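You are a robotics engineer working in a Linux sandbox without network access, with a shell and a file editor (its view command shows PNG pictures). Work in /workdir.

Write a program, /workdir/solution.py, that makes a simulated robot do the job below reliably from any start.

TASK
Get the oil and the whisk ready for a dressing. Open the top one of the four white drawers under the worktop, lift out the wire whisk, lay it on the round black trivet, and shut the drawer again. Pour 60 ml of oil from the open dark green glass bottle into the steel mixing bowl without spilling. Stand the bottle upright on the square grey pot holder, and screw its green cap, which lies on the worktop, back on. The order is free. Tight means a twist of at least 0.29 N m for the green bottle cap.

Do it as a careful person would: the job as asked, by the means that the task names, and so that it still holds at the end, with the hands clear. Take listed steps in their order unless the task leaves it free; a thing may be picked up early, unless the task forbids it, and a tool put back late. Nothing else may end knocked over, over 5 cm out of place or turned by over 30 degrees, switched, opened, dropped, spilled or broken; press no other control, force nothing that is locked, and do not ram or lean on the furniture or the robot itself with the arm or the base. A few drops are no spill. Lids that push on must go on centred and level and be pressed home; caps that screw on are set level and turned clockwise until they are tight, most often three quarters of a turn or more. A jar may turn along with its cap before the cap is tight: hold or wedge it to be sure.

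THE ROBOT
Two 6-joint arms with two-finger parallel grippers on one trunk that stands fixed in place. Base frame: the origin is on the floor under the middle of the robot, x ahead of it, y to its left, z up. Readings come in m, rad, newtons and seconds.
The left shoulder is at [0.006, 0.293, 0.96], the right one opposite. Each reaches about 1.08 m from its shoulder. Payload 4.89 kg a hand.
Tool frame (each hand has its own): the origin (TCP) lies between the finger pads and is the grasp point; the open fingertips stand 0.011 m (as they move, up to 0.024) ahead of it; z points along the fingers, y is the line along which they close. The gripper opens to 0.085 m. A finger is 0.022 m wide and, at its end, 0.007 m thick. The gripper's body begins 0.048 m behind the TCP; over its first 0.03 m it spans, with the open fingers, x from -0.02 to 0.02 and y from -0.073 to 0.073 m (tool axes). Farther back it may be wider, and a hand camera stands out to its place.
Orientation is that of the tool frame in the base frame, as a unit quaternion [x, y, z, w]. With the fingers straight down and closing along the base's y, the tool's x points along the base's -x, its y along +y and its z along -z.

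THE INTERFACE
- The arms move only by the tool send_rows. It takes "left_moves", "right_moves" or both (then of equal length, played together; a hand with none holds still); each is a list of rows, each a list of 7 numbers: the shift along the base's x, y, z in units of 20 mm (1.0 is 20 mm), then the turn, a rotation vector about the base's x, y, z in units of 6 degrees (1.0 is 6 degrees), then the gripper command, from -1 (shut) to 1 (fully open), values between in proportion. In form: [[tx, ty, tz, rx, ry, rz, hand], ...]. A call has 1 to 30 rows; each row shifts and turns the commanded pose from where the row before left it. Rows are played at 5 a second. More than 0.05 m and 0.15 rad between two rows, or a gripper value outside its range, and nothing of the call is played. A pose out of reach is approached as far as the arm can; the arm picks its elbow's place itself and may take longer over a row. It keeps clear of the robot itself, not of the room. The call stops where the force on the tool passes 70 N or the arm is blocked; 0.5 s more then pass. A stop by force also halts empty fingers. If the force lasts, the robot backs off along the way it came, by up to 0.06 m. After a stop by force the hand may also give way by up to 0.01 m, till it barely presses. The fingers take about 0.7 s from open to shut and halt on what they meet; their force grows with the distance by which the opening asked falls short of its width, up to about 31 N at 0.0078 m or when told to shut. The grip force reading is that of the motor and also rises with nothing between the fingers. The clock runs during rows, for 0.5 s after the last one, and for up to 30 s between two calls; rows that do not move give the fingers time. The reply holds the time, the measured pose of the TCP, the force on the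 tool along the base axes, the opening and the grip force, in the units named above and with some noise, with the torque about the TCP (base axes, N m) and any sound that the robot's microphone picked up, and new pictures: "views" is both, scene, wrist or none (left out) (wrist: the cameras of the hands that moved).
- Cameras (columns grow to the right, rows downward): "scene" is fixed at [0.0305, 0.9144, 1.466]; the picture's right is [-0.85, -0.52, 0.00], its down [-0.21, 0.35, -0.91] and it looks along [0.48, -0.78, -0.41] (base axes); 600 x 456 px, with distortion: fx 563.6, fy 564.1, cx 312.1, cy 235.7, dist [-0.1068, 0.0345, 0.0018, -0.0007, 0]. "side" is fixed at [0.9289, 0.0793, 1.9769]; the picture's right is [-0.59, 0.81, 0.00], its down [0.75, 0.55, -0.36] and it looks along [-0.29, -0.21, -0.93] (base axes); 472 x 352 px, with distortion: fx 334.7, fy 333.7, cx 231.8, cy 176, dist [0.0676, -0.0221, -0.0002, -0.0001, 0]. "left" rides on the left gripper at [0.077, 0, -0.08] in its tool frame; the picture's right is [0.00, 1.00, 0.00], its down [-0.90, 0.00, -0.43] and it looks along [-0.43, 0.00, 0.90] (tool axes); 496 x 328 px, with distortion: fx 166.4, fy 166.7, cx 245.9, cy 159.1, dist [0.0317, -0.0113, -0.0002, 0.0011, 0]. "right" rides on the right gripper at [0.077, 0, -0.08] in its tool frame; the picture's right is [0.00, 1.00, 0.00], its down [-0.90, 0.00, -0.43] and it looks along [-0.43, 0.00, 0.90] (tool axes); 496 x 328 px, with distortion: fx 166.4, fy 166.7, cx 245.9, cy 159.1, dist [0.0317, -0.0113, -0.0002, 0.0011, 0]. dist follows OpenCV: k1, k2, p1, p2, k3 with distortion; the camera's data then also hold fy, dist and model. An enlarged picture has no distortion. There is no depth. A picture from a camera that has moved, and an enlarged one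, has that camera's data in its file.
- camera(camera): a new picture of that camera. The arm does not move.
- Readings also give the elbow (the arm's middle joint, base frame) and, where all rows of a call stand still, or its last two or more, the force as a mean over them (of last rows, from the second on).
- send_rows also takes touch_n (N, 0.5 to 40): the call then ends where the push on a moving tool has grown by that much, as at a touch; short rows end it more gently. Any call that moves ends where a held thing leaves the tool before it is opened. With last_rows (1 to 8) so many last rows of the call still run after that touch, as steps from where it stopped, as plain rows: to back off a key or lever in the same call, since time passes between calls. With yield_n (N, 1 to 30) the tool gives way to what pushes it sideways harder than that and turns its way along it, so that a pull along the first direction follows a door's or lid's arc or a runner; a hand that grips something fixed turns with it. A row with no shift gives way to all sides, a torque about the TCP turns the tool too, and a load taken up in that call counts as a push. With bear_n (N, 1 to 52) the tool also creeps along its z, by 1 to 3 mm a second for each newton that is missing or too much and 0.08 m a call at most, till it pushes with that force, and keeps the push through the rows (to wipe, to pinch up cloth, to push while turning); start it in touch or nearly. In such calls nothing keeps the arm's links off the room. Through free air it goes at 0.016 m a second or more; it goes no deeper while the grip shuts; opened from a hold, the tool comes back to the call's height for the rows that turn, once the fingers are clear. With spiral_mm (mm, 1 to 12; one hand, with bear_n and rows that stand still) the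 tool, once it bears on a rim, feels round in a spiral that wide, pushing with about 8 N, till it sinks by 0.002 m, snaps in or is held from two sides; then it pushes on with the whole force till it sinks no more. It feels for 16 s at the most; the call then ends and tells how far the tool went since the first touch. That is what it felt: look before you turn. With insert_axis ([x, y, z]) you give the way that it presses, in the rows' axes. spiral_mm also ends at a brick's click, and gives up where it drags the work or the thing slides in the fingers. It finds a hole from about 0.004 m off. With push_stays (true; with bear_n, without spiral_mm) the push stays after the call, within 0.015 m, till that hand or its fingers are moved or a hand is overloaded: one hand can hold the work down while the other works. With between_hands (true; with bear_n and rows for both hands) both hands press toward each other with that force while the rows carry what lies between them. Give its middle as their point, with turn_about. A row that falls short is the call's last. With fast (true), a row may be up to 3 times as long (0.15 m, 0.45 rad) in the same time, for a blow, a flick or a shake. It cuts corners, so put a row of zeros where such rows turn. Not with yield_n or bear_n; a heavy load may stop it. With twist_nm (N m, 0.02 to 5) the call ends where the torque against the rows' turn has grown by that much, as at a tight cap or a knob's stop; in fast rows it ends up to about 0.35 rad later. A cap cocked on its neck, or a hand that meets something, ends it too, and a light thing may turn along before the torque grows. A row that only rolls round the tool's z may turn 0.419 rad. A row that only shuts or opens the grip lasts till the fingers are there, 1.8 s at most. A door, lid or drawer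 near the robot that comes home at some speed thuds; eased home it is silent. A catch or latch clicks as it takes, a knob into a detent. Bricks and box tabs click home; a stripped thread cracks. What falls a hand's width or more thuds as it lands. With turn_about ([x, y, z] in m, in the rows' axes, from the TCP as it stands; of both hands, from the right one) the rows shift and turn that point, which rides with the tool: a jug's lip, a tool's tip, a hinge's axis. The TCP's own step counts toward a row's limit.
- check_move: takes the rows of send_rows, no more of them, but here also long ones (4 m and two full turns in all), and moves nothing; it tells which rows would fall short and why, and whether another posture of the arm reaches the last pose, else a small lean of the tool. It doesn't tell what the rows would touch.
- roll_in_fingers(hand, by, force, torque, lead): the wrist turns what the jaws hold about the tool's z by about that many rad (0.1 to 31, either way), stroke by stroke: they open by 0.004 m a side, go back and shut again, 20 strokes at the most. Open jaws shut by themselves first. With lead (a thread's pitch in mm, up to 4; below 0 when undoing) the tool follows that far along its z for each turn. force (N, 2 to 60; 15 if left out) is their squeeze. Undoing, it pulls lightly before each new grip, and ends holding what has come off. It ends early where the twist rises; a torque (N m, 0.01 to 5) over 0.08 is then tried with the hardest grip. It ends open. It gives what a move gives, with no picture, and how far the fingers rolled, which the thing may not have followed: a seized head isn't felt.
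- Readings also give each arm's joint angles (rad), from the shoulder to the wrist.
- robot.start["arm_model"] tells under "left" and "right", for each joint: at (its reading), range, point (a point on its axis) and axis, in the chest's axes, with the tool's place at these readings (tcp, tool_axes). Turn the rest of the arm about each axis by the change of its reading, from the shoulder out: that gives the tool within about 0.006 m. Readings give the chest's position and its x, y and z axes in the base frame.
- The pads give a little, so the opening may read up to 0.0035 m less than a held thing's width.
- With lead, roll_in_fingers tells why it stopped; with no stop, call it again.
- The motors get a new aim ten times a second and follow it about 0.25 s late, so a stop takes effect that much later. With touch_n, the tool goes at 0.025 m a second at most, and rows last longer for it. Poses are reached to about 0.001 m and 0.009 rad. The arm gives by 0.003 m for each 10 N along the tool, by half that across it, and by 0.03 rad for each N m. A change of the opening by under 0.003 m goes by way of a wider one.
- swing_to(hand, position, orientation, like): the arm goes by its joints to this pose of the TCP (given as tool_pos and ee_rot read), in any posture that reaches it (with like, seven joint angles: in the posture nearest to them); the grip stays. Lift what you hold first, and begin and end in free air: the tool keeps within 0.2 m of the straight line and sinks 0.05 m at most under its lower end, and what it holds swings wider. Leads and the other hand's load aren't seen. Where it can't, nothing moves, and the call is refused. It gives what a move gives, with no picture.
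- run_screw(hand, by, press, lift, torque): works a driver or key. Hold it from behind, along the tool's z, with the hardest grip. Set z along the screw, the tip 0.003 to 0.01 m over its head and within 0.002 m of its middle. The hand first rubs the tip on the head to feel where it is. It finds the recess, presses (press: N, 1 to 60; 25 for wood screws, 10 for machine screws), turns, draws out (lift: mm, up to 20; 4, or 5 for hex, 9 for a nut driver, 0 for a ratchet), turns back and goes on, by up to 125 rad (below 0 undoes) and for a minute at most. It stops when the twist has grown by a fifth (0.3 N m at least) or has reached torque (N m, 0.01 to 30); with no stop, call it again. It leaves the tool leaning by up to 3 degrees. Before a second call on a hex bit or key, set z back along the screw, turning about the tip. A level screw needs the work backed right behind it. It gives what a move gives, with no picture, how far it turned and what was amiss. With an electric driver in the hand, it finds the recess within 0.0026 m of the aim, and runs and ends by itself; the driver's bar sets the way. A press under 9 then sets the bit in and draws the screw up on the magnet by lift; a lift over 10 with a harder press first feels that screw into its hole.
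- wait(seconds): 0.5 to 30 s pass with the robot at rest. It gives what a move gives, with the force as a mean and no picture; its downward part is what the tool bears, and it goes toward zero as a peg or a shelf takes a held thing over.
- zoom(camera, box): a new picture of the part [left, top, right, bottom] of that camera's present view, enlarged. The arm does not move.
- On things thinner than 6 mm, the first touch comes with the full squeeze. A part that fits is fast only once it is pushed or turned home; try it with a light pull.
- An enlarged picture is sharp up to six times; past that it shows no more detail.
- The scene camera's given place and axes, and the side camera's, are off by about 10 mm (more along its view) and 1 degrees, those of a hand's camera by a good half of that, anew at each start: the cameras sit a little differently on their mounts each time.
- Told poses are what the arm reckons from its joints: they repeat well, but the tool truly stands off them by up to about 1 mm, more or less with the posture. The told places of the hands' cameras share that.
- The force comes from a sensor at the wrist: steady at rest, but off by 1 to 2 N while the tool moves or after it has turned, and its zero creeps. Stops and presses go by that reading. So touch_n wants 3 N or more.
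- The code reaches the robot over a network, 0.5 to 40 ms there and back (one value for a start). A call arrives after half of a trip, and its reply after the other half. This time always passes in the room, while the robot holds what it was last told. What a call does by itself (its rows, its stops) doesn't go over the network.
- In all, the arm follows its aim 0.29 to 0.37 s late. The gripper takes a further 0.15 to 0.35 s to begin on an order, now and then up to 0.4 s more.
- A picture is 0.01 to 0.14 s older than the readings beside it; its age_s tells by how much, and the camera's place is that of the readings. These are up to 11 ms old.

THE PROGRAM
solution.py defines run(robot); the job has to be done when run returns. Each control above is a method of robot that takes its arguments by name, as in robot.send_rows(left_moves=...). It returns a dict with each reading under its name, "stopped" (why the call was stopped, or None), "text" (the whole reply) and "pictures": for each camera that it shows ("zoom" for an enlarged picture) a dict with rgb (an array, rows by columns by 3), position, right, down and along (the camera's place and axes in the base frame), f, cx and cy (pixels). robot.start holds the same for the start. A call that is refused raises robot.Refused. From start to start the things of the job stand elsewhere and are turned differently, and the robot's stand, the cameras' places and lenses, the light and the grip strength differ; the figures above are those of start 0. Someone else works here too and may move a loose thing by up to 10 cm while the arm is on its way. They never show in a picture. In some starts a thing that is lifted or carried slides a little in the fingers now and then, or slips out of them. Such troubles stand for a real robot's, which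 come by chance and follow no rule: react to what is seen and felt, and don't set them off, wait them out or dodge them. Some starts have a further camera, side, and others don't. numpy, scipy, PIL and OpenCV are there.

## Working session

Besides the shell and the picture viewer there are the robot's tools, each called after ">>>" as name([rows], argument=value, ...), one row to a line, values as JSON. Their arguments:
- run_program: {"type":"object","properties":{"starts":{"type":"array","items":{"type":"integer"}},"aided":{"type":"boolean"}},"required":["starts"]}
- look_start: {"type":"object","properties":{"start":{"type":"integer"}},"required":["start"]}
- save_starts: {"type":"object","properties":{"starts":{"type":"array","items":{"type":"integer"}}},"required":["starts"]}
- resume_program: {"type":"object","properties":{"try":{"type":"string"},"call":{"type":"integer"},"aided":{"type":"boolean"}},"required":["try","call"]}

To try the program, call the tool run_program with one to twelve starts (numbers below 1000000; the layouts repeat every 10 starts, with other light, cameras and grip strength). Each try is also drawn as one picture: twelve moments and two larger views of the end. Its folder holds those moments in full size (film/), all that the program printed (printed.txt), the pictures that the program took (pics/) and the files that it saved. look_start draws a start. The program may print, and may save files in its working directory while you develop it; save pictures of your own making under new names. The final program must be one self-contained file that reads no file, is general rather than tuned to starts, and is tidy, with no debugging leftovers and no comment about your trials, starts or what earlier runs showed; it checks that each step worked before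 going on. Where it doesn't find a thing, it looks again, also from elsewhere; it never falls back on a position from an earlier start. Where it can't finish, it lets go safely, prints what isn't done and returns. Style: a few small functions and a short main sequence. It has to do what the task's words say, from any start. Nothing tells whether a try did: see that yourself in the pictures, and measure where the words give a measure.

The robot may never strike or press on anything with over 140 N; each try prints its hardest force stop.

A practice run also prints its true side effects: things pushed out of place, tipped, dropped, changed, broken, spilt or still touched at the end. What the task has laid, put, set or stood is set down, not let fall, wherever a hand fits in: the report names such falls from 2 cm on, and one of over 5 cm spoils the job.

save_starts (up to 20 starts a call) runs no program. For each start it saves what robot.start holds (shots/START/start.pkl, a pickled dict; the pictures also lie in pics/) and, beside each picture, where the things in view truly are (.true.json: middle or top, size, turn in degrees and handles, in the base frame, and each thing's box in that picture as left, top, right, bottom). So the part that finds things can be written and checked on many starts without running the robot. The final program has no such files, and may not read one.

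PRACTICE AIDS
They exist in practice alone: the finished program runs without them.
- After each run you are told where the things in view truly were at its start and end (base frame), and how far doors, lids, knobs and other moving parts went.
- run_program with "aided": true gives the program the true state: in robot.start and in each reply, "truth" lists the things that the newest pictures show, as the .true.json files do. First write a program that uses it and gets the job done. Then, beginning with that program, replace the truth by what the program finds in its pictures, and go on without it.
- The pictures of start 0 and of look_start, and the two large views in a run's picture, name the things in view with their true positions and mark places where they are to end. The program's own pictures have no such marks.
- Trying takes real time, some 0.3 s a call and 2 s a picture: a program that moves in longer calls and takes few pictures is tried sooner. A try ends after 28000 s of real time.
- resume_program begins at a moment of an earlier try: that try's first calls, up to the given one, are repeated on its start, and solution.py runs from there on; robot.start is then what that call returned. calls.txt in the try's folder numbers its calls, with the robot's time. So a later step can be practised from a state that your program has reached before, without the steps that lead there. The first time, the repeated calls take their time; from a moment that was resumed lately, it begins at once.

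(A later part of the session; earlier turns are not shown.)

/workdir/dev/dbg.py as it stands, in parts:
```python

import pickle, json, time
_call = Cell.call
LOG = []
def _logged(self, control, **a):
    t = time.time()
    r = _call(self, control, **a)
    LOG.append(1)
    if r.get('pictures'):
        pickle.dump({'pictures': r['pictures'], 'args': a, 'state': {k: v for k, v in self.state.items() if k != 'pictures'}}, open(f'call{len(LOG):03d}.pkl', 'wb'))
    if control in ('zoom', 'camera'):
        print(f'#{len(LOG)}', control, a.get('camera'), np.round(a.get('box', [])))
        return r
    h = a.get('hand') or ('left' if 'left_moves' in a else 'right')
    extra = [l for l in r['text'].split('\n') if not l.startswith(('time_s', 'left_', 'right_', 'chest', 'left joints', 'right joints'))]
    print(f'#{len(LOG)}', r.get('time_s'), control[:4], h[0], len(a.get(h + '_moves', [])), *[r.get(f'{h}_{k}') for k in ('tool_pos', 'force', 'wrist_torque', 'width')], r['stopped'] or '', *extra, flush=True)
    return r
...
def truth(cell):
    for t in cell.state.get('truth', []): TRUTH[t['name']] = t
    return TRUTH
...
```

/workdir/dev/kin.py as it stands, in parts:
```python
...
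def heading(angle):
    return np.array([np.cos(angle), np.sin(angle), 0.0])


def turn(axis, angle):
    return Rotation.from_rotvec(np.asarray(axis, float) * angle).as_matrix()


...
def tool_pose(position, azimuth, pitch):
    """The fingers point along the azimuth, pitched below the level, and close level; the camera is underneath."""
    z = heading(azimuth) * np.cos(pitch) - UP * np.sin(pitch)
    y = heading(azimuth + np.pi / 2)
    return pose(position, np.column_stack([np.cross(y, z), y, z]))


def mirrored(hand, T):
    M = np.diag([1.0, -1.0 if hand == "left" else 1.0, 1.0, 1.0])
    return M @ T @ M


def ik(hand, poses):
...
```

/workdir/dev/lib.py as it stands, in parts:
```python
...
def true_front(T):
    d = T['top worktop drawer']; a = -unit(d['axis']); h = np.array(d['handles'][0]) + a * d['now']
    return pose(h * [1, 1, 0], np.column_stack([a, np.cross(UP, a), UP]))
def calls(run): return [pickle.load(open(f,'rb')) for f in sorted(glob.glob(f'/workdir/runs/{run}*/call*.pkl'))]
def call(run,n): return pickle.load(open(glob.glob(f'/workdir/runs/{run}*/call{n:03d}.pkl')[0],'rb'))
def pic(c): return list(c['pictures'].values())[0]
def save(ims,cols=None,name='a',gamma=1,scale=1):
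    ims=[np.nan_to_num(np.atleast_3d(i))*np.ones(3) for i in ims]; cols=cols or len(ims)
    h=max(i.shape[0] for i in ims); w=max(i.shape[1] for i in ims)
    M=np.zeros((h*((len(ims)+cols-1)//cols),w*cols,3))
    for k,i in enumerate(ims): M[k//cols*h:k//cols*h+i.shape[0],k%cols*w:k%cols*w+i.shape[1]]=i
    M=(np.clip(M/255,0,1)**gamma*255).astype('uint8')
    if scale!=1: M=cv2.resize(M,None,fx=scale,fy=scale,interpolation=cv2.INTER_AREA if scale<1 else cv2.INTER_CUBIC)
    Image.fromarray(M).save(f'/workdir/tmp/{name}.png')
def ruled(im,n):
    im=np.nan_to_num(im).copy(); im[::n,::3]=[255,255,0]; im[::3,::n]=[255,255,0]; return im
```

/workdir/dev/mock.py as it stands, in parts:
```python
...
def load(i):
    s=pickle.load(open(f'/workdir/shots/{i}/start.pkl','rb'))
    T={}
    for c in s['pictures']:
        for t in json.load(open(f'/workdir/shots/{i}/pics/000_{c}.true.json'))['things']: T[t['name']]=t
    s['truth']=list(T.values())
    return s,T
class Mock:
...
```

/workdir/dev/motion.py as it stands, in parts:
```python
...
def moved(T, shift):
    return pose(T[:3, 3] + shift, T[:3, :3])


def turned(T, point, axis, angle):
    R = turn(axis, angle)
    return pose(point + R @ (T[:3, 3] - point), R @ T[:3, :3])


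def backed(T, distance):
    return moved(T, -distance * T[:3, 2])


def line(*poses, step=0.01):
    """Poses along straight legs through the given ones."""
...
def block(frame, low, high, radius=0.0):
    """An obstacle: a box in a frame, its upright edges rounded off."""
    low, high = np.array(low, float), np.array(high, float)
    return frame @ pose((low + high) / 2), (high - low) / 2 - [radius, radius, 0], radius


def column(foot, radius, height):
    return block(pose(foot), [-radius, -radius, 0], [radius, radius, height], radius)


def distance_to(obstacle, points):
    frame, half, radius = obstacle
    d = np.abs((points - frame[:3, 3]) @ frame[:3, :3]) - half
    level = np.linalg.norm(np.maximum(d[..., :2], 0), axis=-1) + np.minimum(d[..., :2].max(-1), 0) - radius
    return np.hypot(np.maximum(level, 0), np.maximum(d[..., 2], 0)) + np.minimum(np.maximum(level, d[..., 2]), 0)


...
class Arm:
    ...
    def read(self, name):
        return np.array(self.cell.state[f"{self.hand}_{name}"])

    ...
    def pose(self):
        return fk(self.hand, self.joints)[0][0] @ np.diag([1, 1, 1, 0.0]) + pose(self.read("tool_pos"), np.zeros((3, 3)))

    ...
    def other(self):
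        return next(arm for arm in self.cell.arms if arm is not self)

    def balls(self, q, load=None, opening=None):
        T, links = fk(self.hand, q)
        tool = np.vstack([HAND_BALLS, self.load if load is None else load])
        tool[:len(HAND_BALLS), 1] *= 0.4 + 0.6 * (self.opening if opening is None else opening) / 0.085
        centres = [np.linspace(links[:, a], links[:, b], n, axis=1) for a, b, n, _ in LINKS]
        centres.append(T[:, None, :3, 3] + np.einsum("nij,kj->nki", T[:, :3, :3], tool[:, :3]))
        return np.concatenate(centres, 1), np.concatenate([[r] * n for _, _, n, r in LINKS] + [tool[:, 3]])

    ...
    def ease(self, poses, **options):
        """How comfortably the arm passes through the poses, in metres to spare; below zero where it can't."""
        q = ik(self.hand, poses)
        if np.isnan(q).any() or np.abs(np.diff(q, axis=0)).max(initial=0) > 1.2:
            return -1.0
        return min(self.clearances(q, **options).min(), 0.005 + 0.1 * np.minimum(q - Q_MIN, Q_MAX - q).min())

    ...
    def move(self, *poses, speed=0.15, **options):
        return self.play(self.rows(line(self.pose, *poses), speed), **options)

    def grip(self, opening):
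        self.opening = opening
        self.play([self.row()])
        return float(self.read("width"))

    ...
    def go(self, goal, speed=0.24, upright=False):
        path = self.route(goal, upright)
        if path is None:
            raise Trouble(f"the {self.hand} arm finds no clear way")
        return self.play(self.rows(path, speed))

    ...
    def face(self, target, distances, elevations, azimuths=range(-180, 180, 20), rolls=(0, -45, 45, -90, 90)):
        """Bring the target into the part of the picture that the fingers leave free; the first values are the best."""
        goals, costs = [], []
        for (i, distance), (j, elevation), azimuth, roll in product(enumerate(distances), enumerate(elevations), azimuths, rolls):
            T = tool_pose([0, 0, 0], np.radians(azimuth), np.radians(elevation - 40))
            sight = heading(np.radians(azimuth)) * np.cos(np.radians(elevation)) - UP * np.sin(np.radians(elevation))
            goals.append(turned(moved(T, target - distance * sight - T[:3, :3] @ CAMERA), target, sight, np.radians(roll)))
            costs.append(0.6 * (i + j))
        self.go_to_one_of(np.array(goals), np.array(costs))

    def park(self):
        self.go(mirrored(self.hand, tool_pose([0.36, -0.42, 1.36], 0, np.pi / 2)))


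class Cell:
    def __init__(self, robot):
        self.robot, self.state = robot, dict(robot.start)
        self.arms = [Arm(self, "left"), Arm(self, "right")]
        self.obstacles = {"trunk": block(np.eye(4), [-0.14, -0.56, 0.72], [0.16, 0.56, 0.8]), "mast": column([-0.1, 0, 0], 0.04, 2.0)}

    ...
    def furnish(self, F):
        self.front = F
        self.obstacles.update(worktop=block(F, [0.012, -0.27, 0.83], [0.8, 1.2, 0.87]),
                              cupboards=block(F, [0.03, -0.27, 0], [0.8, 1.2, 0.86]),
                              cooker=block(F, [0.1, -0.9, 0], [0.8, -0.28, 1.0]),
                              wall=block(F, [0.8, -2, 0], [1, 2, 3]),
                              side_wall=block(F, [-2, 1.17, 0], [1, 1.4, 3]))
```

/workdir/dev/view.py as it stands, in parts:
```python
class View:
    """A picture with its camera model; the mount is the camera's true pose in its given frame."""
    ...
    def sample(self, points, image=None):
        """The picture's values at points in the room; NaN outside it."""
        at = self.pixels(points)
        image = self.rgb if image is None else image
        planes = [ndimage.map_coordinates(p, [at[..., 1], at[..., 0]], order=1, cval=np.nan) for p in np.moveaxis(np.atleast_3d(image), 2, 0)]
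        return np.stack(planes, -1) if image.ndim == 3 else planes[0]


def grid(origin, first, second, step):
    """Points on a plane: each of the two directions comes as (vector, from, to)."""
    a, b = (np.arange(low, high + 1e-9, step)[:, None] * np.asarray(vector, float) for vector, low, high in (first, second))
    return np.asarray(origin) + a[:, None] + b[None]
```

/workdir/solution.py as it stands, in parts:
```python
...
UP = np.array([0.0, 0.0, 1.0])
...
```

```bash
cd /workdir/dev; python3 - <<'E'
s=open('dbg.py').read()
s=s.replace("import pickle, json, time","import pickle, json, time\n_logf=open('log.txt','w')\ndef log(*a,**k): print(*a,file=_logf,flush=True)\nnp.set_printoptions(precision=4,suppress=True,linewidth=170)").replace("    print(f'#","    log(f'#")
open('dbg.py','w').write(s)
E
cat > t.py <<'E'
from lib import *
save([pic(call(f'004_start{i}',n))['rgb'] for i in (0,1,9) for n in (26,36,37)],3,gamma=0.8)
E
python3 t.py
```

```text
(no output)
```

View /workdir/tmp/a.png

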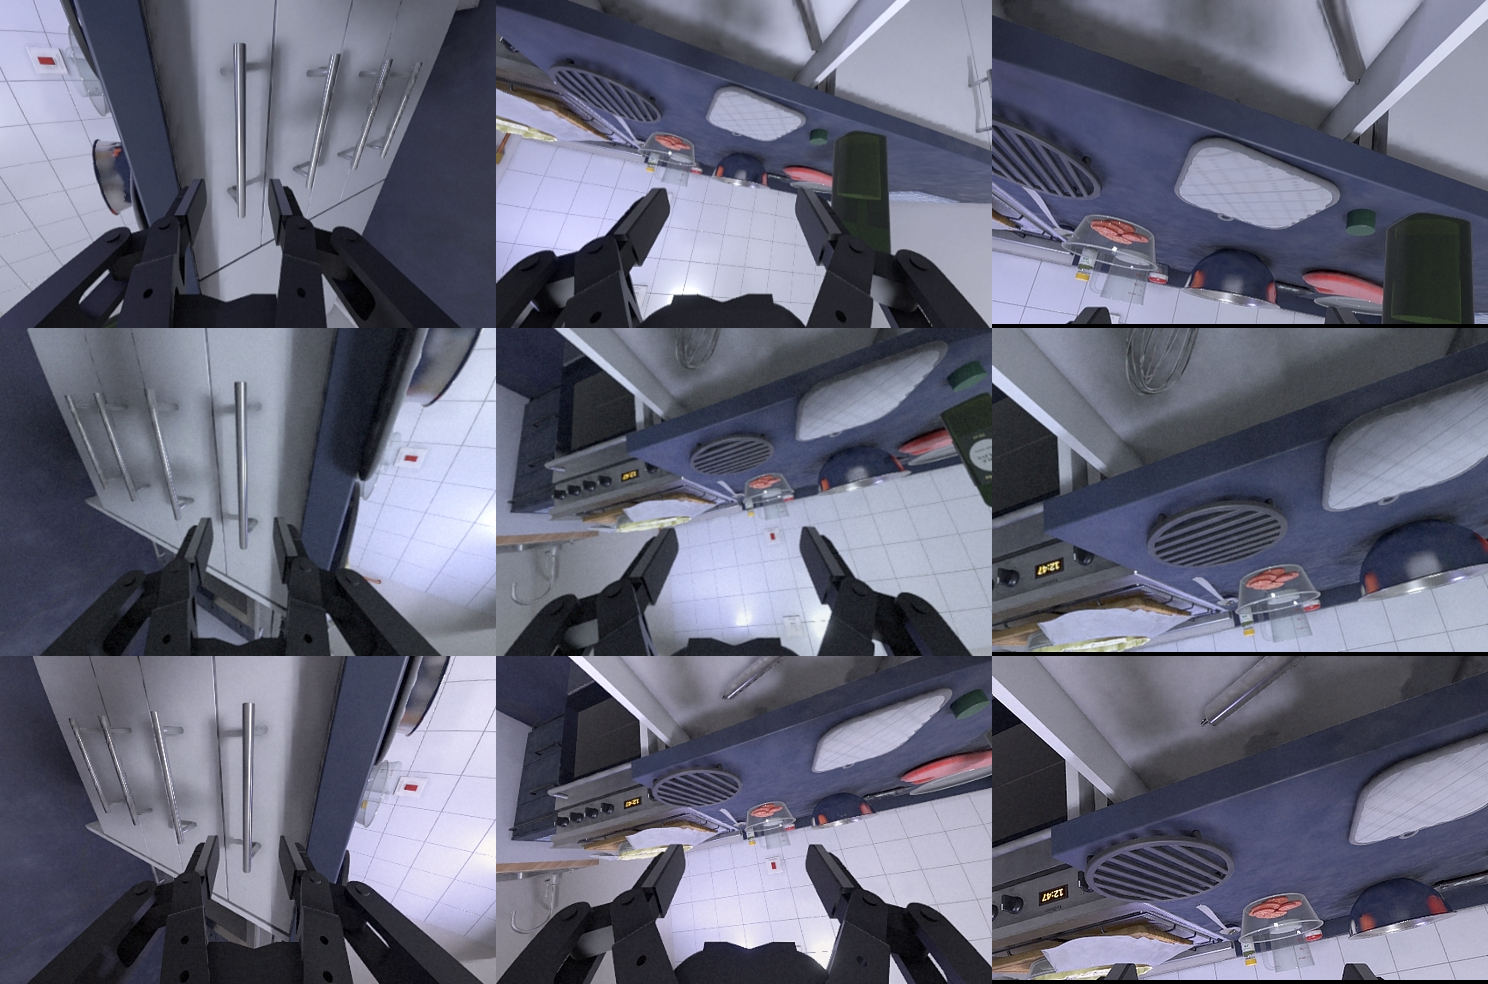

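```bash
cd /workdir/dev; sed -i 's/elevation - 40/elevation + 8/' motion.py; ls -la --time-style=full-iso ../runs/004*/printed.txt ../runs/004*/solution.py | awk '{print $7,$9}'; cat > t.py <<'E'
from lib import *
ims=[]
for i in (0,1,9):
    s,T=load(i);F=true_front(T)
    v=View(pic(call(f'004_start{i}',38)))
    ims.append(ruled(v.sample(grid(F[:3,3]+0.73*UP,(F[:3,0],-0.4,0.1),(F[:3,1],-0.3,0.3),0.00125)),80))
save(ims,3)
E
python3 t.py
```

```text
21:32:55.223082327 ../runs/004_start0/printed.txt
21:31:40.043737725 ../runs/004_start0/solution.py
21:32:53.075277711 ../runs/004_start1/printed.txt
21:31:41.831929494 ../runs/004_start1/solution.py
21:32:46.329775999 ../runs/004_start2/printed.txt
21:31:39.896094279 ../runs/004_start2/solution.py
21:32:55.652941235 ../runs/004_start9/printed.txt
21:31:41.195947069 ../runs/004_start9/solution.py
```

View /workdir/tmp/a.png

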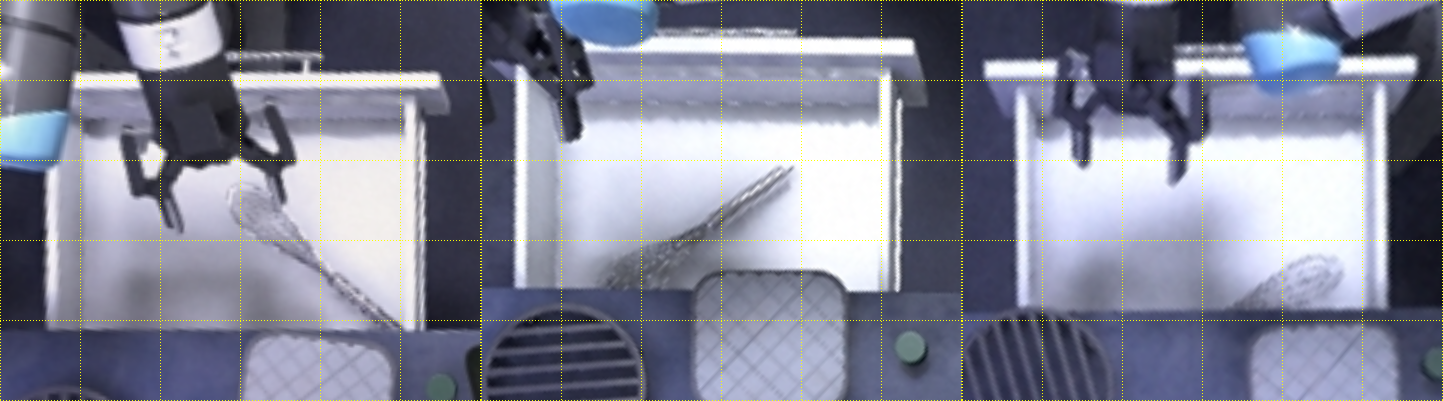

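```bash
cd /workdir/dev; cat > drawer0.py <<'E'


def handle_pose(F, out, pitch, skew, side):
    at = F[:3, 3] - out * F[:3, 0] + 0.762 * UP
    G = tool_pose(at, np.arctan2(F[1, 0], F[0, 0]), pitch)
    G = turned(G, at, G[:3, 0], skew)
    return turned(G, at, G[:3, 2], side * np.pi / 2)

def drawer_plan(cell):
    F=cell.front
    for out in np.arange(0.45,0.2,-0.02):
        if distance_to(cell.obstacles['trunk'],np.array([(F@[-out+.03,u,0.78,1])[:3] for u in (-.25,.25)])).min()<0.015: continue
        res=[]
        for arm,p0,p1,skew,side in product(cell.arms,np.radians([20,30,40]),np.radians([20,30,40,50]),np.radians([-45,-30,-15,0,15,30,45]),[-1,1]):
            if p1<p0: continue
            A,B=handle_pose(F,0,p0,skew,side),handle_pose(F,out,p1,skew,side)
            e=arm.ease(line(backed(A,0.05),A,B,backed(B,0.04),step=0.05),ignore=['cupboards'],other=arm.other.joints,opening=0.045)
            if e>0.005: res.append((min(e,0.01)-0.003*abs(skew)-0.003*(p1-p0),arm,out,p0,p1,skew,side))
        if res: return max(res,key=lambda r:r[0])
E
cat > e2.py <<'E'
def run(robot):
    cell=Cell(robot); T=truth(cell); F=true_front(T); cell.furnish(F)
    cell.obstacles['bottle']=column(np.array(T['olive oil bottle']['centre'])-0.146*UP,0.045,0.295)
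    cell.obstacles['bowl']=column(np.array(T['steel mixing bowl']['centre'])-0.052*UP,0.11,0.105)
    L,R=cell.arms
    az=np.arctan2(F[1,0],F[0,0]); a=F[:3,0]; h=F[:3,3]+0.762*UP
    P=np.array(T['pot holder']['centre'])
    for arm in (L,R):
        arm.go(mirrored(arm.hand,tool_pose([0.42,-0.3,1.38],0.3,np.radians(50)))); cell.call('camera',camera=arm.hand)
        cell.call('zoom',camera=arm.hand,box=[130,140,370,298])
    for arm in (L,R):
        for roll,d,e in ((-80,[0.35,0.45,0.55],[65,55,45]),(80,[0.4,0.5,0.6],[35,45,55])):
            arm.face(P,d,e,rolls=[roll]); cell.call('camera',camera=arm.hand); cell.call('wait',seconds=0.5); cell.call('camera',camera=arm.hand)
        arm.park()
    e,arm,out,p0,p1,skew,side=drawer_plan(cell)
    log(e,arm.hand,out,p0,p1,skew,side)
    arm.opening=0.045
    A,B=handle_pose(F,0,p0,skew,side),handle_pose(F,out,p1,skew,side)
    arm.go(backed(A,0.1)); cell.call('camera',camera=arm.hand)
    arm.move(A,speed=0.08); cell.call('camera',camera=arm.hand)
    arm.grip(0)
    arm.move(moved(A,-0.03*a),speed=0.03)
    arm.move(B,speed=0.07)
    cell.call('camera',camera='scene')
    arm.grip(0.045); arm.move(backed(arm.pose,0.04))
    cell.obstacles['drawer']=block(F,[-out+0.02,-0.25,0.69],[0.1,0.25,0.825])
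    arm.park()
    arm.opening=0.085
    if abs(az)<0.1: arm=R
    arm.face(h-0.13*a-0.03*UP,[0.36,0.42,0.5],[65,75,55],azimuths=np.degrees(az)+np.arange(-40,41,20)); cell.call('camera',camera=arm.hand)
    for k,v in truth(cell).items(): log(v)
    cell.call('zoom',camera=arm.hand,box=[100,0,400,198])
E
cat kin.py motion.py dbg.py drawer0.py e2.py > ../solution.py; for i in 0 1 2 3 4 5 6 7 8 9; do python3 mock.py $i 2>&1| tail -3; grep -v "^[#{]" ../tmp/log.txt; done
```

```text
0.008429203673205104 right 0.45 0.5235987755982988 0.5235987755982988 0.5235987755982988 -1
0.009214601836602552 right 0.45 0.3490658503988659 0.3490658503988659 -0.2617993877991494 1
0.006711536878615605 right 0.38999999999999996 0.5235987755982988 0.8726646259971648 0.5235987755982988 -1
0.009214601836602552 right 0.45 0.3490658503988659 0.3490658503988659 -0.2617993877991494 1
0.008691003061004253 left 0.45 0.5235987755982988 0.6981317007977318 -0.2617993877991494 1
0.008429203673205104 right 0.45 0.3490658503988659 0.3490658503988659 -0.5235987755982988 1
0.009214601836602552 right 0.45 0.3490658503988659 0.3490658503988659 -0.2617993877991494 1
0.01 left 0.45 0.5235987755982988 0.5235987755982988 0.0 1
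0.008429203673205104 right 0.3499999999999999 0.5235987755982988 0.5235987755982988 0.5235987755982988 -1
0.008429203673205104 left 0.45 0.5235987755982988 0.5235987755982988 -0.5235987755982988 -1
```

>>> run_program(starts=[10,11,12,13,14,15,16,17,18,19], aided=true)

```text
start 10: the program ran to its end; ended at 64 s after 39 calls; force stops 0; side effects: none; picture: runs/005_start10/film.png
truly, at the start (base frame, m): top worktop drawer middle [0.828, -0.329, 0.746], slid to 0.0 (shut 0.0, open 0.475); trivet middle [0.66, -0.381, 0.879], turned -46.0 degrees; olive oil bottle middle [0.932, 0.04, 1.016], turned 148.0 degrees; steel mixing bowl middle [1.065, -0.307, 0.922], turned -49.0 degrees; pot holder middle [0.814, -0.15, 0.876], turned -142.0 degrees
truly, at the end (base frame, m): top worktop drawer middle [0.511, -0.012, 0.746], slid to 0.4488 (shut 0.0, open 0.475); whisk middle [0.584, 0.049, 0.756], turned -177.0 degrees; trivet middle [0.66, -0.381, 0.879], turned -46.0 degrees; olive oil bottle middle [0.932, 0.04, 1.016], turned 148.0 degrees; steel mixing bowl middle [1.065, -0.307, 0.922], turned -49.0 degrees; pot holder middle [0.75, -0.203, 0.876], turned -151.0 degrees; green bottle cap middle [0.891, -0.028, 0.881], turned -135.0 degrees
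truly, parts that move: top worktop drawer slides from 0 (shut) to 475 (open) mm: 0 at the start, 0 to 448.8 on the way, 448.8 at the end; oven temperature dial turns from 0 (shut) to 280 (open) degrees: 0 at the start, 0 to 0 on the way, 0 at the end; oven timer dial turns from 0 (shut) to 300 (open) degrees: 0 at the start, 0 to 0 on the way, 0 at the end; second worktop drawer slides from 0 (shut) to 475 (open) mm: 0 at the start, 0 to 0 on the way, 0 at the end; third worktop drawer slides from 0 (shut) to 475 (open) mm: 0 at the start, 0 to 0 on the way, 0 at the end

start 11: the program ran to its end; ended at 62 s after 39 calls; force stops 0; side effects: none; picture: runs/005_start11/film.png
truly, at the start (base frame, m): top worktop drawer middle [0.965, 0.192, 0.746], slid to 0.0 (shut 0.0, open 0.475); trivet middle [0.96, 0.024, 0.879], turned 140.0 degrees; olive oil bottle middle [0.679, 0.435, 1.016], turned 96.0 degrees; steel mixing bowl middle [0.901, 0.386, 0.922], turned 136.0 degrees; pot holder middle [0.777, 0.151, 0.876], turned -44.0 degrees
truly, at the end (base frame, m): top worktop drawer middle [0.647, -0.126, 0.746], slid to 0.4496 (shut 0.0, open 0.475); whisk middle [0.659, -0.149, 0.756], turned -8.0 degrees; trivet middle [0.96, 0.024, 0.879], turned 140.0 degrees; olive oil bottle middle [0.679, 0.435, 1.016], turned 96.0 degrees; steel mixing bowl middle [0.901, 0.386, 0.922], turned 136.0 degrees; pot holder middle [0.777, 0.151, 0.876], turned -44.0 degrees; green bottle cap middle [0.665, 0.255, 0.881], turned -45.0 degrees
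truly, parts that move: top worktop drawer slides from 0 (shut) to 475 (open) mm: 0 at the start, 0 to 449.6 on the way, 449.6 at the end; oven temperature dial turns from 0 (shut) to 280 (open) degrees: 0 at the start, 0 to 0 on the way, 0 at the end; second worktop drawer slides from 0 (shut) to 475 (open) mm: 0 at the start, 0 to 0 on the way, 0 at the end; third worktop drawer slides from 0 (shut) to 475 (open) mm: 0 at the start, 0 to 0 on the way, 0 at the end; oven timer dial turns from 0 (shut) to 300 (open) degrees: 0 at the start, 0 to 0 on the way, 0 at the end

start 12: the program ran to its end; ended at 61 s after 38 calls; force stops 0; side effects: none; picture: runs/005_start12/film.png
truly, at the start (base frame, m): top worktop drawer middle [0.918, -0.247, 0.746], slid to 0.0 (shut 0.0, open 0.475); trivet middle [0.799, -0.339, 0.879], turned 3.0 degrees; olive oil bottle middle [0.881, 0.206, 1.016], turned 70.0 degrees; steel mixing bowl middle [1.02, -0.05, 0.922], turned -90.0 degrees; pot holder middle [0.8, -0.13, 0.876], turned -90.0 degrees
truly, at the end (base frame, m): top worktop drawer middle [0.527, -0.247, 0.746], slid to 0.3908 (shut 0.0, open 0.475); whisk middle [0.667, -0.269, 0.756], turned -178.0 degrees; trivet middle [0.799, -0.339, 0.879], turned 3.0 degrees; olive oil bottle middle [0.881, 0.206, 1.016], turned 70.0 degrees; steel mixing bowl middle [1.02, -0.05, 0.922], turned -90.0 degrees; pot holder middle [0.8, -0.13, 0.876], turned -90.0 degrees; green bottle cap middle [0.75, 0.01, 0.881], turned -90.0 degrees
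truly, parts that move: top worktop drawer slides from 0 (shut) to 475 (open) mm: 0 at the start, 0 to 390.8 on the way, 390.8 at the end; oven temperature dial turns from 0 (shut) to 280 (open) degrees: 0 at the start, 0 to 0 on the way, 0 at the end; oven timer dial turns from 0 (shut) to 300 (open) degrees: 0 at the start, 0 to 0 on the way, 0 at the end; second worktop drawer slides from 0 (shut) to 475 (open) mm: 0 at the start, 0 to 0 on the way, 0 at the end; third worktop drawer slides from 0 (shut) to 475 (open) mm: 0 at the start, 0 to 0 on the way, 0 at the end

start 13: the program ran to its end; ended at 63 s after 39 calls; force stops 0; side effects: none; picture: runs/005_start13/film.png
truly, at the start (base frame, m): top worktop drawer middle [0.93, 0.156, 0.746], slid to 0.0 (shut 0.0, open 0.475); trivet middle [0.927, -0.042, 0.879], turned 50.0 degrees; olive oil bottle middle [0.478, 0.332, 1.016], turned -53.0 degrees; steel mixing bowl middle [0.969, 0.4, 0.922], turned -46.0 degrees; pot holder middle [0.734, 0.12, 0.876], turned 45.0 degrees
truly, at the end (base frame, m): top worktop drawer middle [0.612, -0.162, 0.746], slid to 0.4497 (shut 0.0, open 0.475); whisk middle [0.635, -0.082, 0.756], turned 157.0 degrees; trivet middle [0.927, -0.042, 0.879], turned 50.0 degrees; olive oil bottle middle [0.478, 0.332, 1.016], turned -53.0 degrees; steel mixing bowl middle [0.969, 0.4, 0.922], turned -46.0 degrees; pot holder middle [0.734, 0.12, 0.876], turned 45.0 degrees; green bottle cap middle [0.629, 0.219, 0.881], turned -45.0 degrees
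truly, parts that move: top worktop drawer slides from 0 (shut) to 475 (open) mm: 0 at the start, 0 to 449.7 on the way, 449.7 at the end; oven temperature dial turns from 0 (shut) to 280 (open) degrees: 0 at the start, 0 to 0 on the way, 0 at the end; second worktop drawer slides from 0 (shut) to 475 (open) mm: 0 at the start, 0 to 0 on the way, 0 at the end; third worktop drawer slides from 0 (shut) to 475 (open) mm: 0 at the start, 0 to 0 on the way, 0 at the end; oven timer dial turns from 0 (shut) to 300 (open) degrees: 0 at the start, 0 to 0 on the way, 0 at the end

start 14: the program ran to its end; ended at 67 s after 39 calls; force stops 0; side effects: none; picture: runs/005_start14/film.png
truly, at the start (base frame, m): top worktop drawer middle [0.895, 0.263, 0.746], slid to 0.0 (shut 0.0, open 0.475); trivet middle [0.874, 0.078, 0.879], turned -46.0 degrees; olive oil bottle middle [0.503, 0.557, 1.016], turned 28.0 degrees; steel mixing bowl middle [0.87, 0.52, 0.922], turned 45.0 degrees; pot holder middle [0.728, 0.262, 0.876], turned -45.0 degrees
truly, at the end (base frame, m): top worktop drawer middle [0.577, -0.055, 0.746], slid to 0.4488 (shut 0.0, open 0.475); whisk middle [0.586, 0.082, 0.756], turned 57.0 degrees; trivet middle [0.874, 0.078, 0.879], turned -46.0 degrees; olive oil bottle middle [0.503, 0.557, 1.016], turned 28.0 degrees; steel mixing bowl middle [0.87, 0.52, 0.922], turned 45.0 degrees; pot holder middle [0.728, 0.262, 0.876], turned -45.0 degrees; green bottle cap middle [0.594, 0.326, 0.881], turned -45.0 degrees
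truly, parts that move: top worktop drawer slides from 0 (shut) to 475 (open) mm: 0 at the start, 0 to 448.8 on the way, 448.8 at the end; kitchen scale tare button slides from 0 (shut) to 2 (open) mm: -0 at the start, -0 to -0 on the way, -0 at the end; oven temperature dial turns from 0 (shut) to 280 (open) degrees: 0 at the start, 0 to 0 on the way, 0 at the end; second worktop drawer slides from 0 (shut) to 475 (open) mm: 0 at the start, 0 to 0 on the way, 0 at the end; oven timer dial turns from 0 (shut) to 300 (open) degrees: 0 at the start, 0 to 0 on the way, 0 at the end; third worktop drawer slides from 0 (shut) to 475 (open) mm: 0 at the start, 0 to 0 on the way, 0 at the end

start 15: the program ran to its end; ended at 62 s after 39 calls; force stops 0; side effects: none; picture: runs/005_start15/film.png
truly, at the start (base frame, m): top worktop drawer middle [0.895, 0.192, 0.746], slid to 0.0 (shut 0.0, open 0.475); trivet middle [0.928, -0.021, 0.879], turned -50.0 degrees; olive oil bottle middle [0.489, 0.374, 1.016], turned 16.0 degrees; steel mixing bowl middle [0.876, 0.412, 0.922], turned -25.0 degrees; pot holder middle [0.741, 0.129, 0.876], turned 159.0 degrees
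truly, at the end (base frame, m): top worktop drawer middle [0.578, -0.125, 0.746], slid to 0.4485 (shut 0.0, open 0.475); whisk middle [0.554, 0.024, 0.756], turned 68.0 degrees; trivet middle [0.928, -0.021, 0.879], turned -50.0 degrees; olive oil bottle middle [0.489, 0.374, 1.016], turned 16.0 degrees; steel mixing bowl middle [0.876, 0.412, 0.922], turned -25.0 degrees; pot holder middle [0.741, 0.129, 0.876], turned 159.0 degrees; oven temperature dial middle [1.08, -0.073, 0.808], turned to 0.0 degrees (shut 0.0, open 280.0)
truly, parts that move: top worktop drawer slides from 0 (shut) to 475 (open) mm: 0 at the start, 0 to 448.5 on the way, 448.5 at the end; kitchen scale tare button slides from 0 (shut) to 2 (open) mm: -0 at the start, -0 to -0 on the way, -0 at the end; oven temperature dial turns from 0 (shut) to 280 (open) degrees: 0 at the start, 0 to 0 on the way, 0 at the end; oven timer dial turns from 0 (shut) to 300 (open) degrees: 0 at the start, 0 to 0 on the way, 0 at the end; second worktop drawer slides from 0 (shut) to 475 (open) mm: 0 at the start, 0 to 0 on the way, 0 at the end; third worktop drawer slides from 0 (shut) to 475 (open) mm: 0 at the start, 0 to 0 on the way, 0 at the end

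start 16: the program ran to its end; ended at 64 s after 39 calls; force stops 0; side effects: none; picture: runs/005_start16/film.png
truly, at the start (base frame, m): top worktop drawer middle [0.93, 0.156, 0.746], slid to 0.0 (shut 0.0, open 0.475); trivet middle [0.972, -0.064, 0.879], turned -49.0 degrees; olive oil bottle middle [0.491, 0.42, 1.016], turned 1.0 degrees; steel mixing bowl middle [0.974, 0.441, 0.922], turned -126.0 degrees; pot holder middle [0.789, 0.093, 0.876], turned 125.0 degrees
truly, at the end (base frame, m): top worktop drawer middle [0.611, -0.162, 0.746], slid to 0.4509 (shut 0.0, open 0.475); whisk middle [0.556, -0.157, 0.756], turned -122.0 degrees; trivet middle [0.972, -0.064, 0.879], turned -49.0 degrees; olive oil bottle middle [0.491, 0.42, 1.016], turned 1.0 degrees; steel mixing bowl middle [0.974, 0.441, 0.922], turned -126.0 degrees; pot holder middle [0.789, 0.093, 0.876], turned 125.0 degrees; green bottle cap middle [0.629, 0.219, 0.881], turned -45.0 degrees
truly, parts that move: top worktop drawer slides from 0 (shut) to 475 (open) mm: 0 at the start, 0 to 450.9 on the way, 450.9 at the end; kitchen scale tare button slides from 0 (shut) to 2 (open) mm: -0 at the start, -0 to -0 on the way, -0 at the end; oven temperature dial turns from 0 (shut) to 280 (open) degrees: 0 at the start, 0 to 0 on the way, 0 at the end; oven timer dial turns from 0 (shut) to 300 (open) degrees: 0 at the start, 0 to 0 on the way, 0 at the end; second worktop drawer slides from 0 (shut) to 475 (open) mm: 0 at the start, 0 to 0 on the way, 0 at the end; third worktop drawer slides from 0 (shut) to 475 (open) mm: 0 at the start, 0 to 0 on the way, 0 at the end

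start 17: the program ran to its end; ended at 64 s after 39 calls; force stops 0; side effects: none; picture: runs/005_start17/film.png
truly, at the start (base frame, m): top worktop drawer middle [0.965, 0.262, 0.746], slid to 0.0 (shut 0.0, open 0.475); trivet middle [0.989, 0.03, 0.879], turned -130.0 degrees; olive oil bottle middle [0.725, 0.399, 1.016], turned 171.0 degrees; steel mixing bowl middle [0.898, 0.474, 0.922], turned -45.0 degrees; pot holder middle [0.842, 0.194, 0.876], turned -23.0 degrees
truly, at the end (base frame, m): top worktop drawer middle [0.647, -0.056, 0.746], slid to 0.4499 (shut 0.0, open 0.475); whisk middle [0.595, 0.038, 0.756], turned -112.0 degrees; trivet middle [0.989, 0.03, 0.879], turned -130.0 degrees; olive oil bottle middle [0.725, 0.399, 1.016], turned 171.0 degrees; steel mixing bowl middle [0.898, 0.474, 0.922], turned -45.0 degrees; pot holder middle [0.842, 0.194, 0.876], turned -23.0 degrees; green bottle cap middle [0.665, 0.325, 0.881], turned -45.0 degrees
truly, parts that move: top worktop drawer slides from 0 (shut) to 475 (open) mm: 0 at the start, 0 to 449.9 on the way, 449.9 at the end; oven temperature dial turns from 0 (shut) to 280 (open) degrees: 0 at the start, 0 to 0 on the way, 0 at the end; oven timer dial turns from 0 (shut) to 300 (open) degrees: 0 at the start, 0 to 0 on the way, 0 at the end; second worktop drawer slides from 0 (shut) to 475 (open) mm: 0 at the start, 0 to 0 on the way, 0 at the end; third worktop drawer slides from 0 (shut) to 475 (open) mm: 0 at the start, 0 to 0 on the way, 0 at the end

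start 18: the program ran to its end; ended at 63 s after 38 calls; force stops 0; side effects: none; picture: runs/005_start18/film.png
truly, at the start (base frame, m): top worktop drawer middle [0.758, -0.258, 0.746], slid to 0.0 (shut 0.0, open 0.475); trivet middle [0.579, -0.231, 0.879], turned 162.0 degrees; olive oil bottle middle [0.957, 0.04, 1.016], turned 70.0 degrees; steel mixing bowl middle [0.969, -0.24, 0.922], turned 122.0 degrees; pot holder middle [0.756, -0.092, 0.876], turned -135.0 degrees
truly, at the end (base frame, m): top worktop drawer middle [0.51, -0.01, 0.746], slid to 0.3505 (shut 0.0, open 0.475); whisk middle [0.405, 0.082, 0.756], turned -140.0 degrees; trivet middle [0.579, -0.231, 0.879], turned 162.0 degrees; olive oil bottle middle [0.957, 0.04, 1.016], turned 70.0 degrees; steel mixing bowl middle [0.969, -0.24, 0.922], turned 122.0 degrees; pot holder middle [0.756, -0.092, 0.876], turned -135.0 degrees; green bottle cap middle [0.82, 0.043, 0.881], turned -135.0 degrees
truly, parts that move: top worktop drawer slides from 0 (shut) to 475 (open) mm: 0 at the start, 0 to 350.5 on the way, 350.5 at the end; oven temperature dial turns from 0 (shut) to 280 (open) degrees: 0 at the start, 0 to 0 on the way, 0 at the end; oven timer dial turns from 0 (shut) to 300 (open) degrees: 0 at the start, 0 to 0 on the way, 0 at the end; second worktop drawer slides from 0 (shut) to 475 (open) mm: 0 at the start, 0 to 0 on the way, 0 at the end; third worktop drawer slides from 0 (shut) to 475 (open) mm: 0 at the start, 0 to 0 on the way, 0 at the end

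start 19: the program ran to its end; ended at 67 s after 39 calls; force stops 0; side effects: none; picture: runs/005_start19/film.png
truly, at the start (base frame, m): top worktop drawer middle [0.824, 0.404, 0.746], slid to 0.0 (shut 0.0, open 0.475); trivet middle [0.853, 0.168, 0.879], turned 60.0 degrees; olive oil bottle middle [0.478, 0.695, 1.016], turned -110.0 degrees; steel mixing bowl middle [0.868, 0.702, 0.922], turned -141.0 degrees; pot holder middle [0.641, 0.409, 0.876], turned -43.0 degrees
truly, at the end (base frame, m): top worktop drawer middle [0.506, 0.087, 0.746], slid to 0.4491 (shut 0.0, open 0.475); whisk middle [0.527, 0.162, 0.756], turned 156.0 degrees; trivet middle [0.853, 0.168, 0.879], turned 60.0 degrees; olive oil bottle middle [0.478, 0.695, 1.016], turned -110.0 degrees; steel mixing bowl middle [0.868, 0.702, 0.922], turned -141.0 degrees; pot holder middle [0.641, 0.409, 0.876], turned -43.0 degrees; green bottle cap middle [0.523, 0.467, 0.881], turned -45.0 degrees
truly, parts that move: top worktop drawer slides from 0 (shut) to 475 (open) mm: 0 at the start, 0 to 449.1 on the way, 449.1 at the end; kitchen scale tare button slides from 0 (shut) to 2 (open) mm: -0 at the start, -0 to -0 on the way, -0 at the end; oven temperature dial turns from 0 (shut) to 280 (open) degrees: 0 at the start, 0 to 0 on the way, 0 at the end; oven timer dial turns from 0 (shut) to 300 (open) degrees: 0 at the start, 0 to 0 on the way, 0 at the end; second worktop drawer slides from 0 (shut) to 475 (open) mm: 0 at the start, 0 to 0 on the way, 0 at the end; third worktop drawer slides from 0 (shut) to 475 (open) mm: 0 at the start, 0 to 0 on the way, 0 at the end
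```

```bash
cd /workdir/dev; grep -h "short\|reach" ../runs/005*/log.txt | cut -c1-250; cat > t.py <<'E'
from lib import *
ims=[]
for i in range(10,20):
    s,T=load(i);F=true_front(T)
    c=calls(f'005_start{i}')[-2]; T={t['name']:t for t in c['state']['truth']}
    w=T['whisk']; d=T['top worktop drawer']
    print(i,d['now'],(np.array(w['centre'])-d['handles'][0])@F[:3,:3],(np.array(w['handles'][0])-d['handles'][0])@F[:3,:3])
    ims.append(pic(c)['rgb'][:230,50:446])
save(ims,4)
E
python3 t.py
```

```text
#34 52.8 send r 3 [0.2625, -0.2309, 0.7821] [-4.5, -0.8, -6.5] [-0.28, -0.88, 0.49] 0.0451  right hand out of reach, approached as far as the arm can: row 3 (row 3: the arm would meet the robot's body; short by 0.009 m and 0.0 rad)
10 0.4488 [ 0.2553  0.094  -0.006 ] [ 0.3062  0.1549 -0.019 ]
11 0.4496 [ 0.2383 -0.0247 -0.006 ] [ 0.1888  0.0389 -0.019 ]
12 0.3908 [ 0.386 -0.022 -0.006] [ 0.466 -0.018 -0.019]
13 0.4497 [ 0.3189  0.0403 -0.006 ] [ 0.3514 -0.0332 -0.019 ]
14 0.4488 [ 0.3493  0.0905 -0.006 ] [ 0.2715  0.0707 -0.019 ]
15 0.4485 [ 0.3352  0.1216 -0.006 ] [ 0.2623  0.0884 -0.019 ]
16 0.4509 [ 0.2114  0.0431 -0.006 ] [ 0.2892  0.0629 -0.019 ]
17 0.4499 [ 0.2758  0.1032 -0.006 ] [ 0.3486  0.1365 -0.019 ]
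18 0.3505 [ 0.1075 -0.0085 -0.006 ] [ 0.1117  0.0707 -0.019 ]
19 0.4491 [ 0.3147  0.0389 -0.006 ] [ 0.3451 -0.0354 -0.019 ]
```

View /workdir/tmp/a.png

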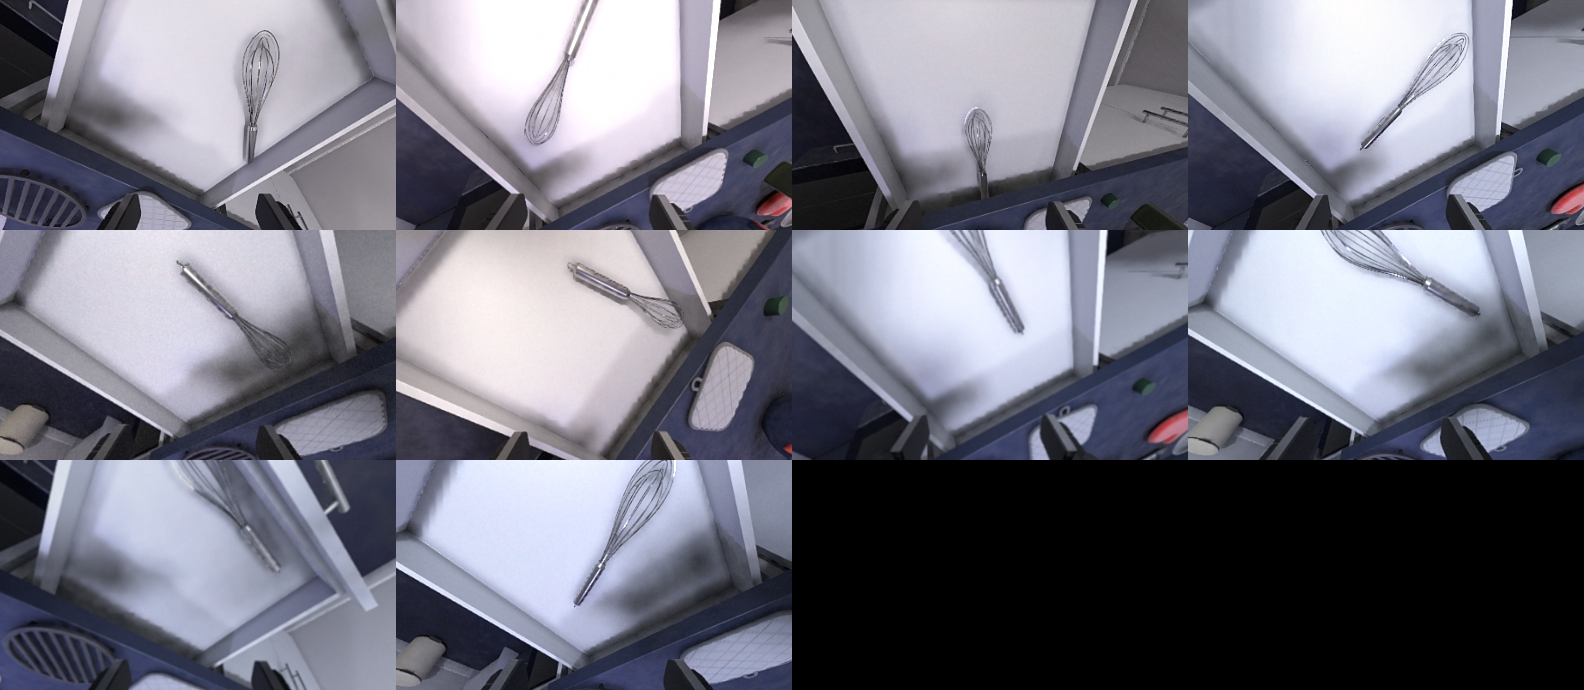

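```bash
cd /workdir/dev; sed -i 's/\[-0.14, -0.56, 0.72\], \[0.16, 0.56, 0.8\]/[-0.15, -0.57, 0.72], [0.172, 0.57, 0.812]/' motion.py
cat > bottle0.py <<'E'


BOTTLE_BALLS = np.array([[0, 0, z, r] for z, r in [(0.036, 0.042), (0.075, 0.042), (0.115, 0.042), (0.155, 0.042), (0.19, 0.042), (0.245, 0.018), (0.278, 0.018)]])
def bottle_grip(pitch=0.35): return tool_pose([-0.005, 0, 0.125], 0, pitch)
def standing(foot, azimuth): return pose(foot, turn(UP, azimuth))
def carried(grip, balls):
    return np.column_stack([(balls[:, :3] - grip[:3, 3]) @ grip[:3, :3], balls[:, 3]])
def tilted(bowl, towards, twist, tilt, short=0.02):
    pivot = bowl - (0.11 + short) * heading(towards) + (0.168 + 0.15 * max(0, 1 - (tilt / 1.3) ** 2)) * UP
    R = turn(heading(towards + np.pi / 2), tilt) @ turn(UP, towards + twist)
    return pose(pivot - 0.182 * R[:, 2], R)
def pour_plans(arm, bowl, grip):
    res=[]
    for towards,twist in product(np.radians(range(-180,180,10)),np.radians([-105,-90,-75,-60,-45,-30,30,45,60,75,90,105])):
        e=arm.ease([tilted(bowl,towards,twist,t)@grip for t in np.linspace(0,1.8,8)],ignore=['bottle'],load=carried(grip,BOTTLE_BALLS))
        if e>0.004: res.append((min(e,0.012)+0.004*abs(np.sin(twist))+0.003*min(0.8,ik(arm.hand,[tilted(bowl,towards,twist,t)@grip for t in np.linspace(0,1.8,8)])[:,2].min()),towards,twist))
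    return sorted(res,reverse=True)
def pick_plans(arm, foot, azimuths, grip):
    res=[]
    for a in azimuths:
        G=standing(foot,a)@grip
        e=arm.ease([moved(G,-0.09*heading(a)),G,moved(G,0.12*UP)],ignore=['bottle'])
        if e>0.004: res.append((e,a))
    return sorted(res,reverse=True)
def setup(cell,T):
    F=true_front(T); cell.furnish(F)
    foot=lambda n:np.array([*T[n]['centre'][:2],0.87])
    cell.obstacles['bottle']=column(foot('olive oil bottle'),0.045,0.295)
    cell.obstacles['bowl']=column(foot('steel mixing bowl'),0.11,0.105)
    cell.obstacles['dishes']=block(F,[0.26,-0.27,0.87],[0.8,0.06,0.955])
    cell.obstacles['jars']=block(F,[0.56,-0.27,0.87],[0.8,0.08,1.06])
    cell.obstacles['flat']=block(F,[0.26,0,0.87],[0.8,1.2,0.905])
    return F,foot('olive oil bottle'),np.radians(T['olive oil bottle']['yaw']),foot('steel mixing bowl'),foot('pot holder')+0.012*UP
E
cat > t.py <<'E'
from lib import *
from mock import Mock
exec(open('bottle0.py').read())
D=lambda x:np.degrees(x).round().astype(int).tolist()
for i in range(10):
    m=Mock(globals(),i);cell=Cell(m);F,foot,yaw,bowl,mat=setup(cell,m.T)
    for arm in cell.arms:
        g=bottle_grip()
        pp=pour_plans(arm,bowl,g)
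        hold=sorted(D([a for e,a in pick_plans(arm,mat,np.radians(range(-180,180,10)),g)]))
        cap=[sum(arm.ease([tool_pose(mat+0.32*UP,a,np.radians(p))])>0 for a in np.radians(range(-180,180,10)))*10 for p in (90,80,70,60)]
        print(i,arm.hand,'pick',D([a for e,a in pick_plans(arm,foot,yaw+np.arange(-2,2)*np.pi/2,g)]),'pour',len(pp),D(pp[0][1:]) if pp else '','hold',hold[:1]+hold[-1:],'cap',np.array(cap))
E
time python3 t.py
```

```text
0 left pick [-32] pour 0  hold [-100, 20] cap [0 0 0 0]
0 right pick [58] pour 11 [-40, 60] hold [-40, 10] cap [  0  90 140 160]
1 left pick [6, -84, 96] pour 99 [20, -90] hold [-80, 40] cap [  0 170 180 180]
1 right pick [] pour 0  hold [-20, 110] cap [ 0  0  0 30]
2 left pick [-20] pour 16 [30, -75] hold [-100, 30] cap [ 0  0  0 20]
2 right pick [70] pour 18 [-40, 75] hold [-40, 100] cap [  0 110 150 160]
3 left pick [-53, -233, 37] pour 70 [80, -75] hold [-120, 70] cap [340 230 210 200]
3 right pick [37, -233] pour 0  hold [-20, 110] cap [  0   0  50 110]
4 left pick [-62, 118] pour 99 [30, -90] hold [-90, 90] cap [340 340 270 250]
4 right pick [] pour 0  hold [-10, 110] cap [0 0 0 0]
5 left pick [-74, 106] pour 104 [20, -90] hold [-90, 70] cap [340 230 210 200]
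5 right pick [16, 106] pour 0  hold [-20, 110] cap [  0   0   0 100]
6 left pick [-89, 91] pour 61 [60, -75] hold [-110, 40] cap [  0 100 140 160]
6 right pick [91, 1] pour 0  hold [-30, 100] cap [ 0  0  0 80]
7 left pick [-9, 261] pour 101 [30, -90] hold [-70, 50] cap [  0  40 120 140]
7 right pick [] pour 0  hold [0, 90] cap [0 0 0 0]
8 left pick [-20] pour 0  hold [-110, 30] cap [  0   0  40 100]
8 right pick [] pour 27 [-10, 75] hold [-70, 0] cap [  0 170 180 180]
9 left pick [-290, -20, -200] pour 71 [40, -90] hold [-130, 130] cap [340 340 340 340]
9 right pick [] pour 0  hold [20, 100] cap [0 0 0 0]
real	0m5.414s
user	0m5.315s
sys	0m0.116s
```

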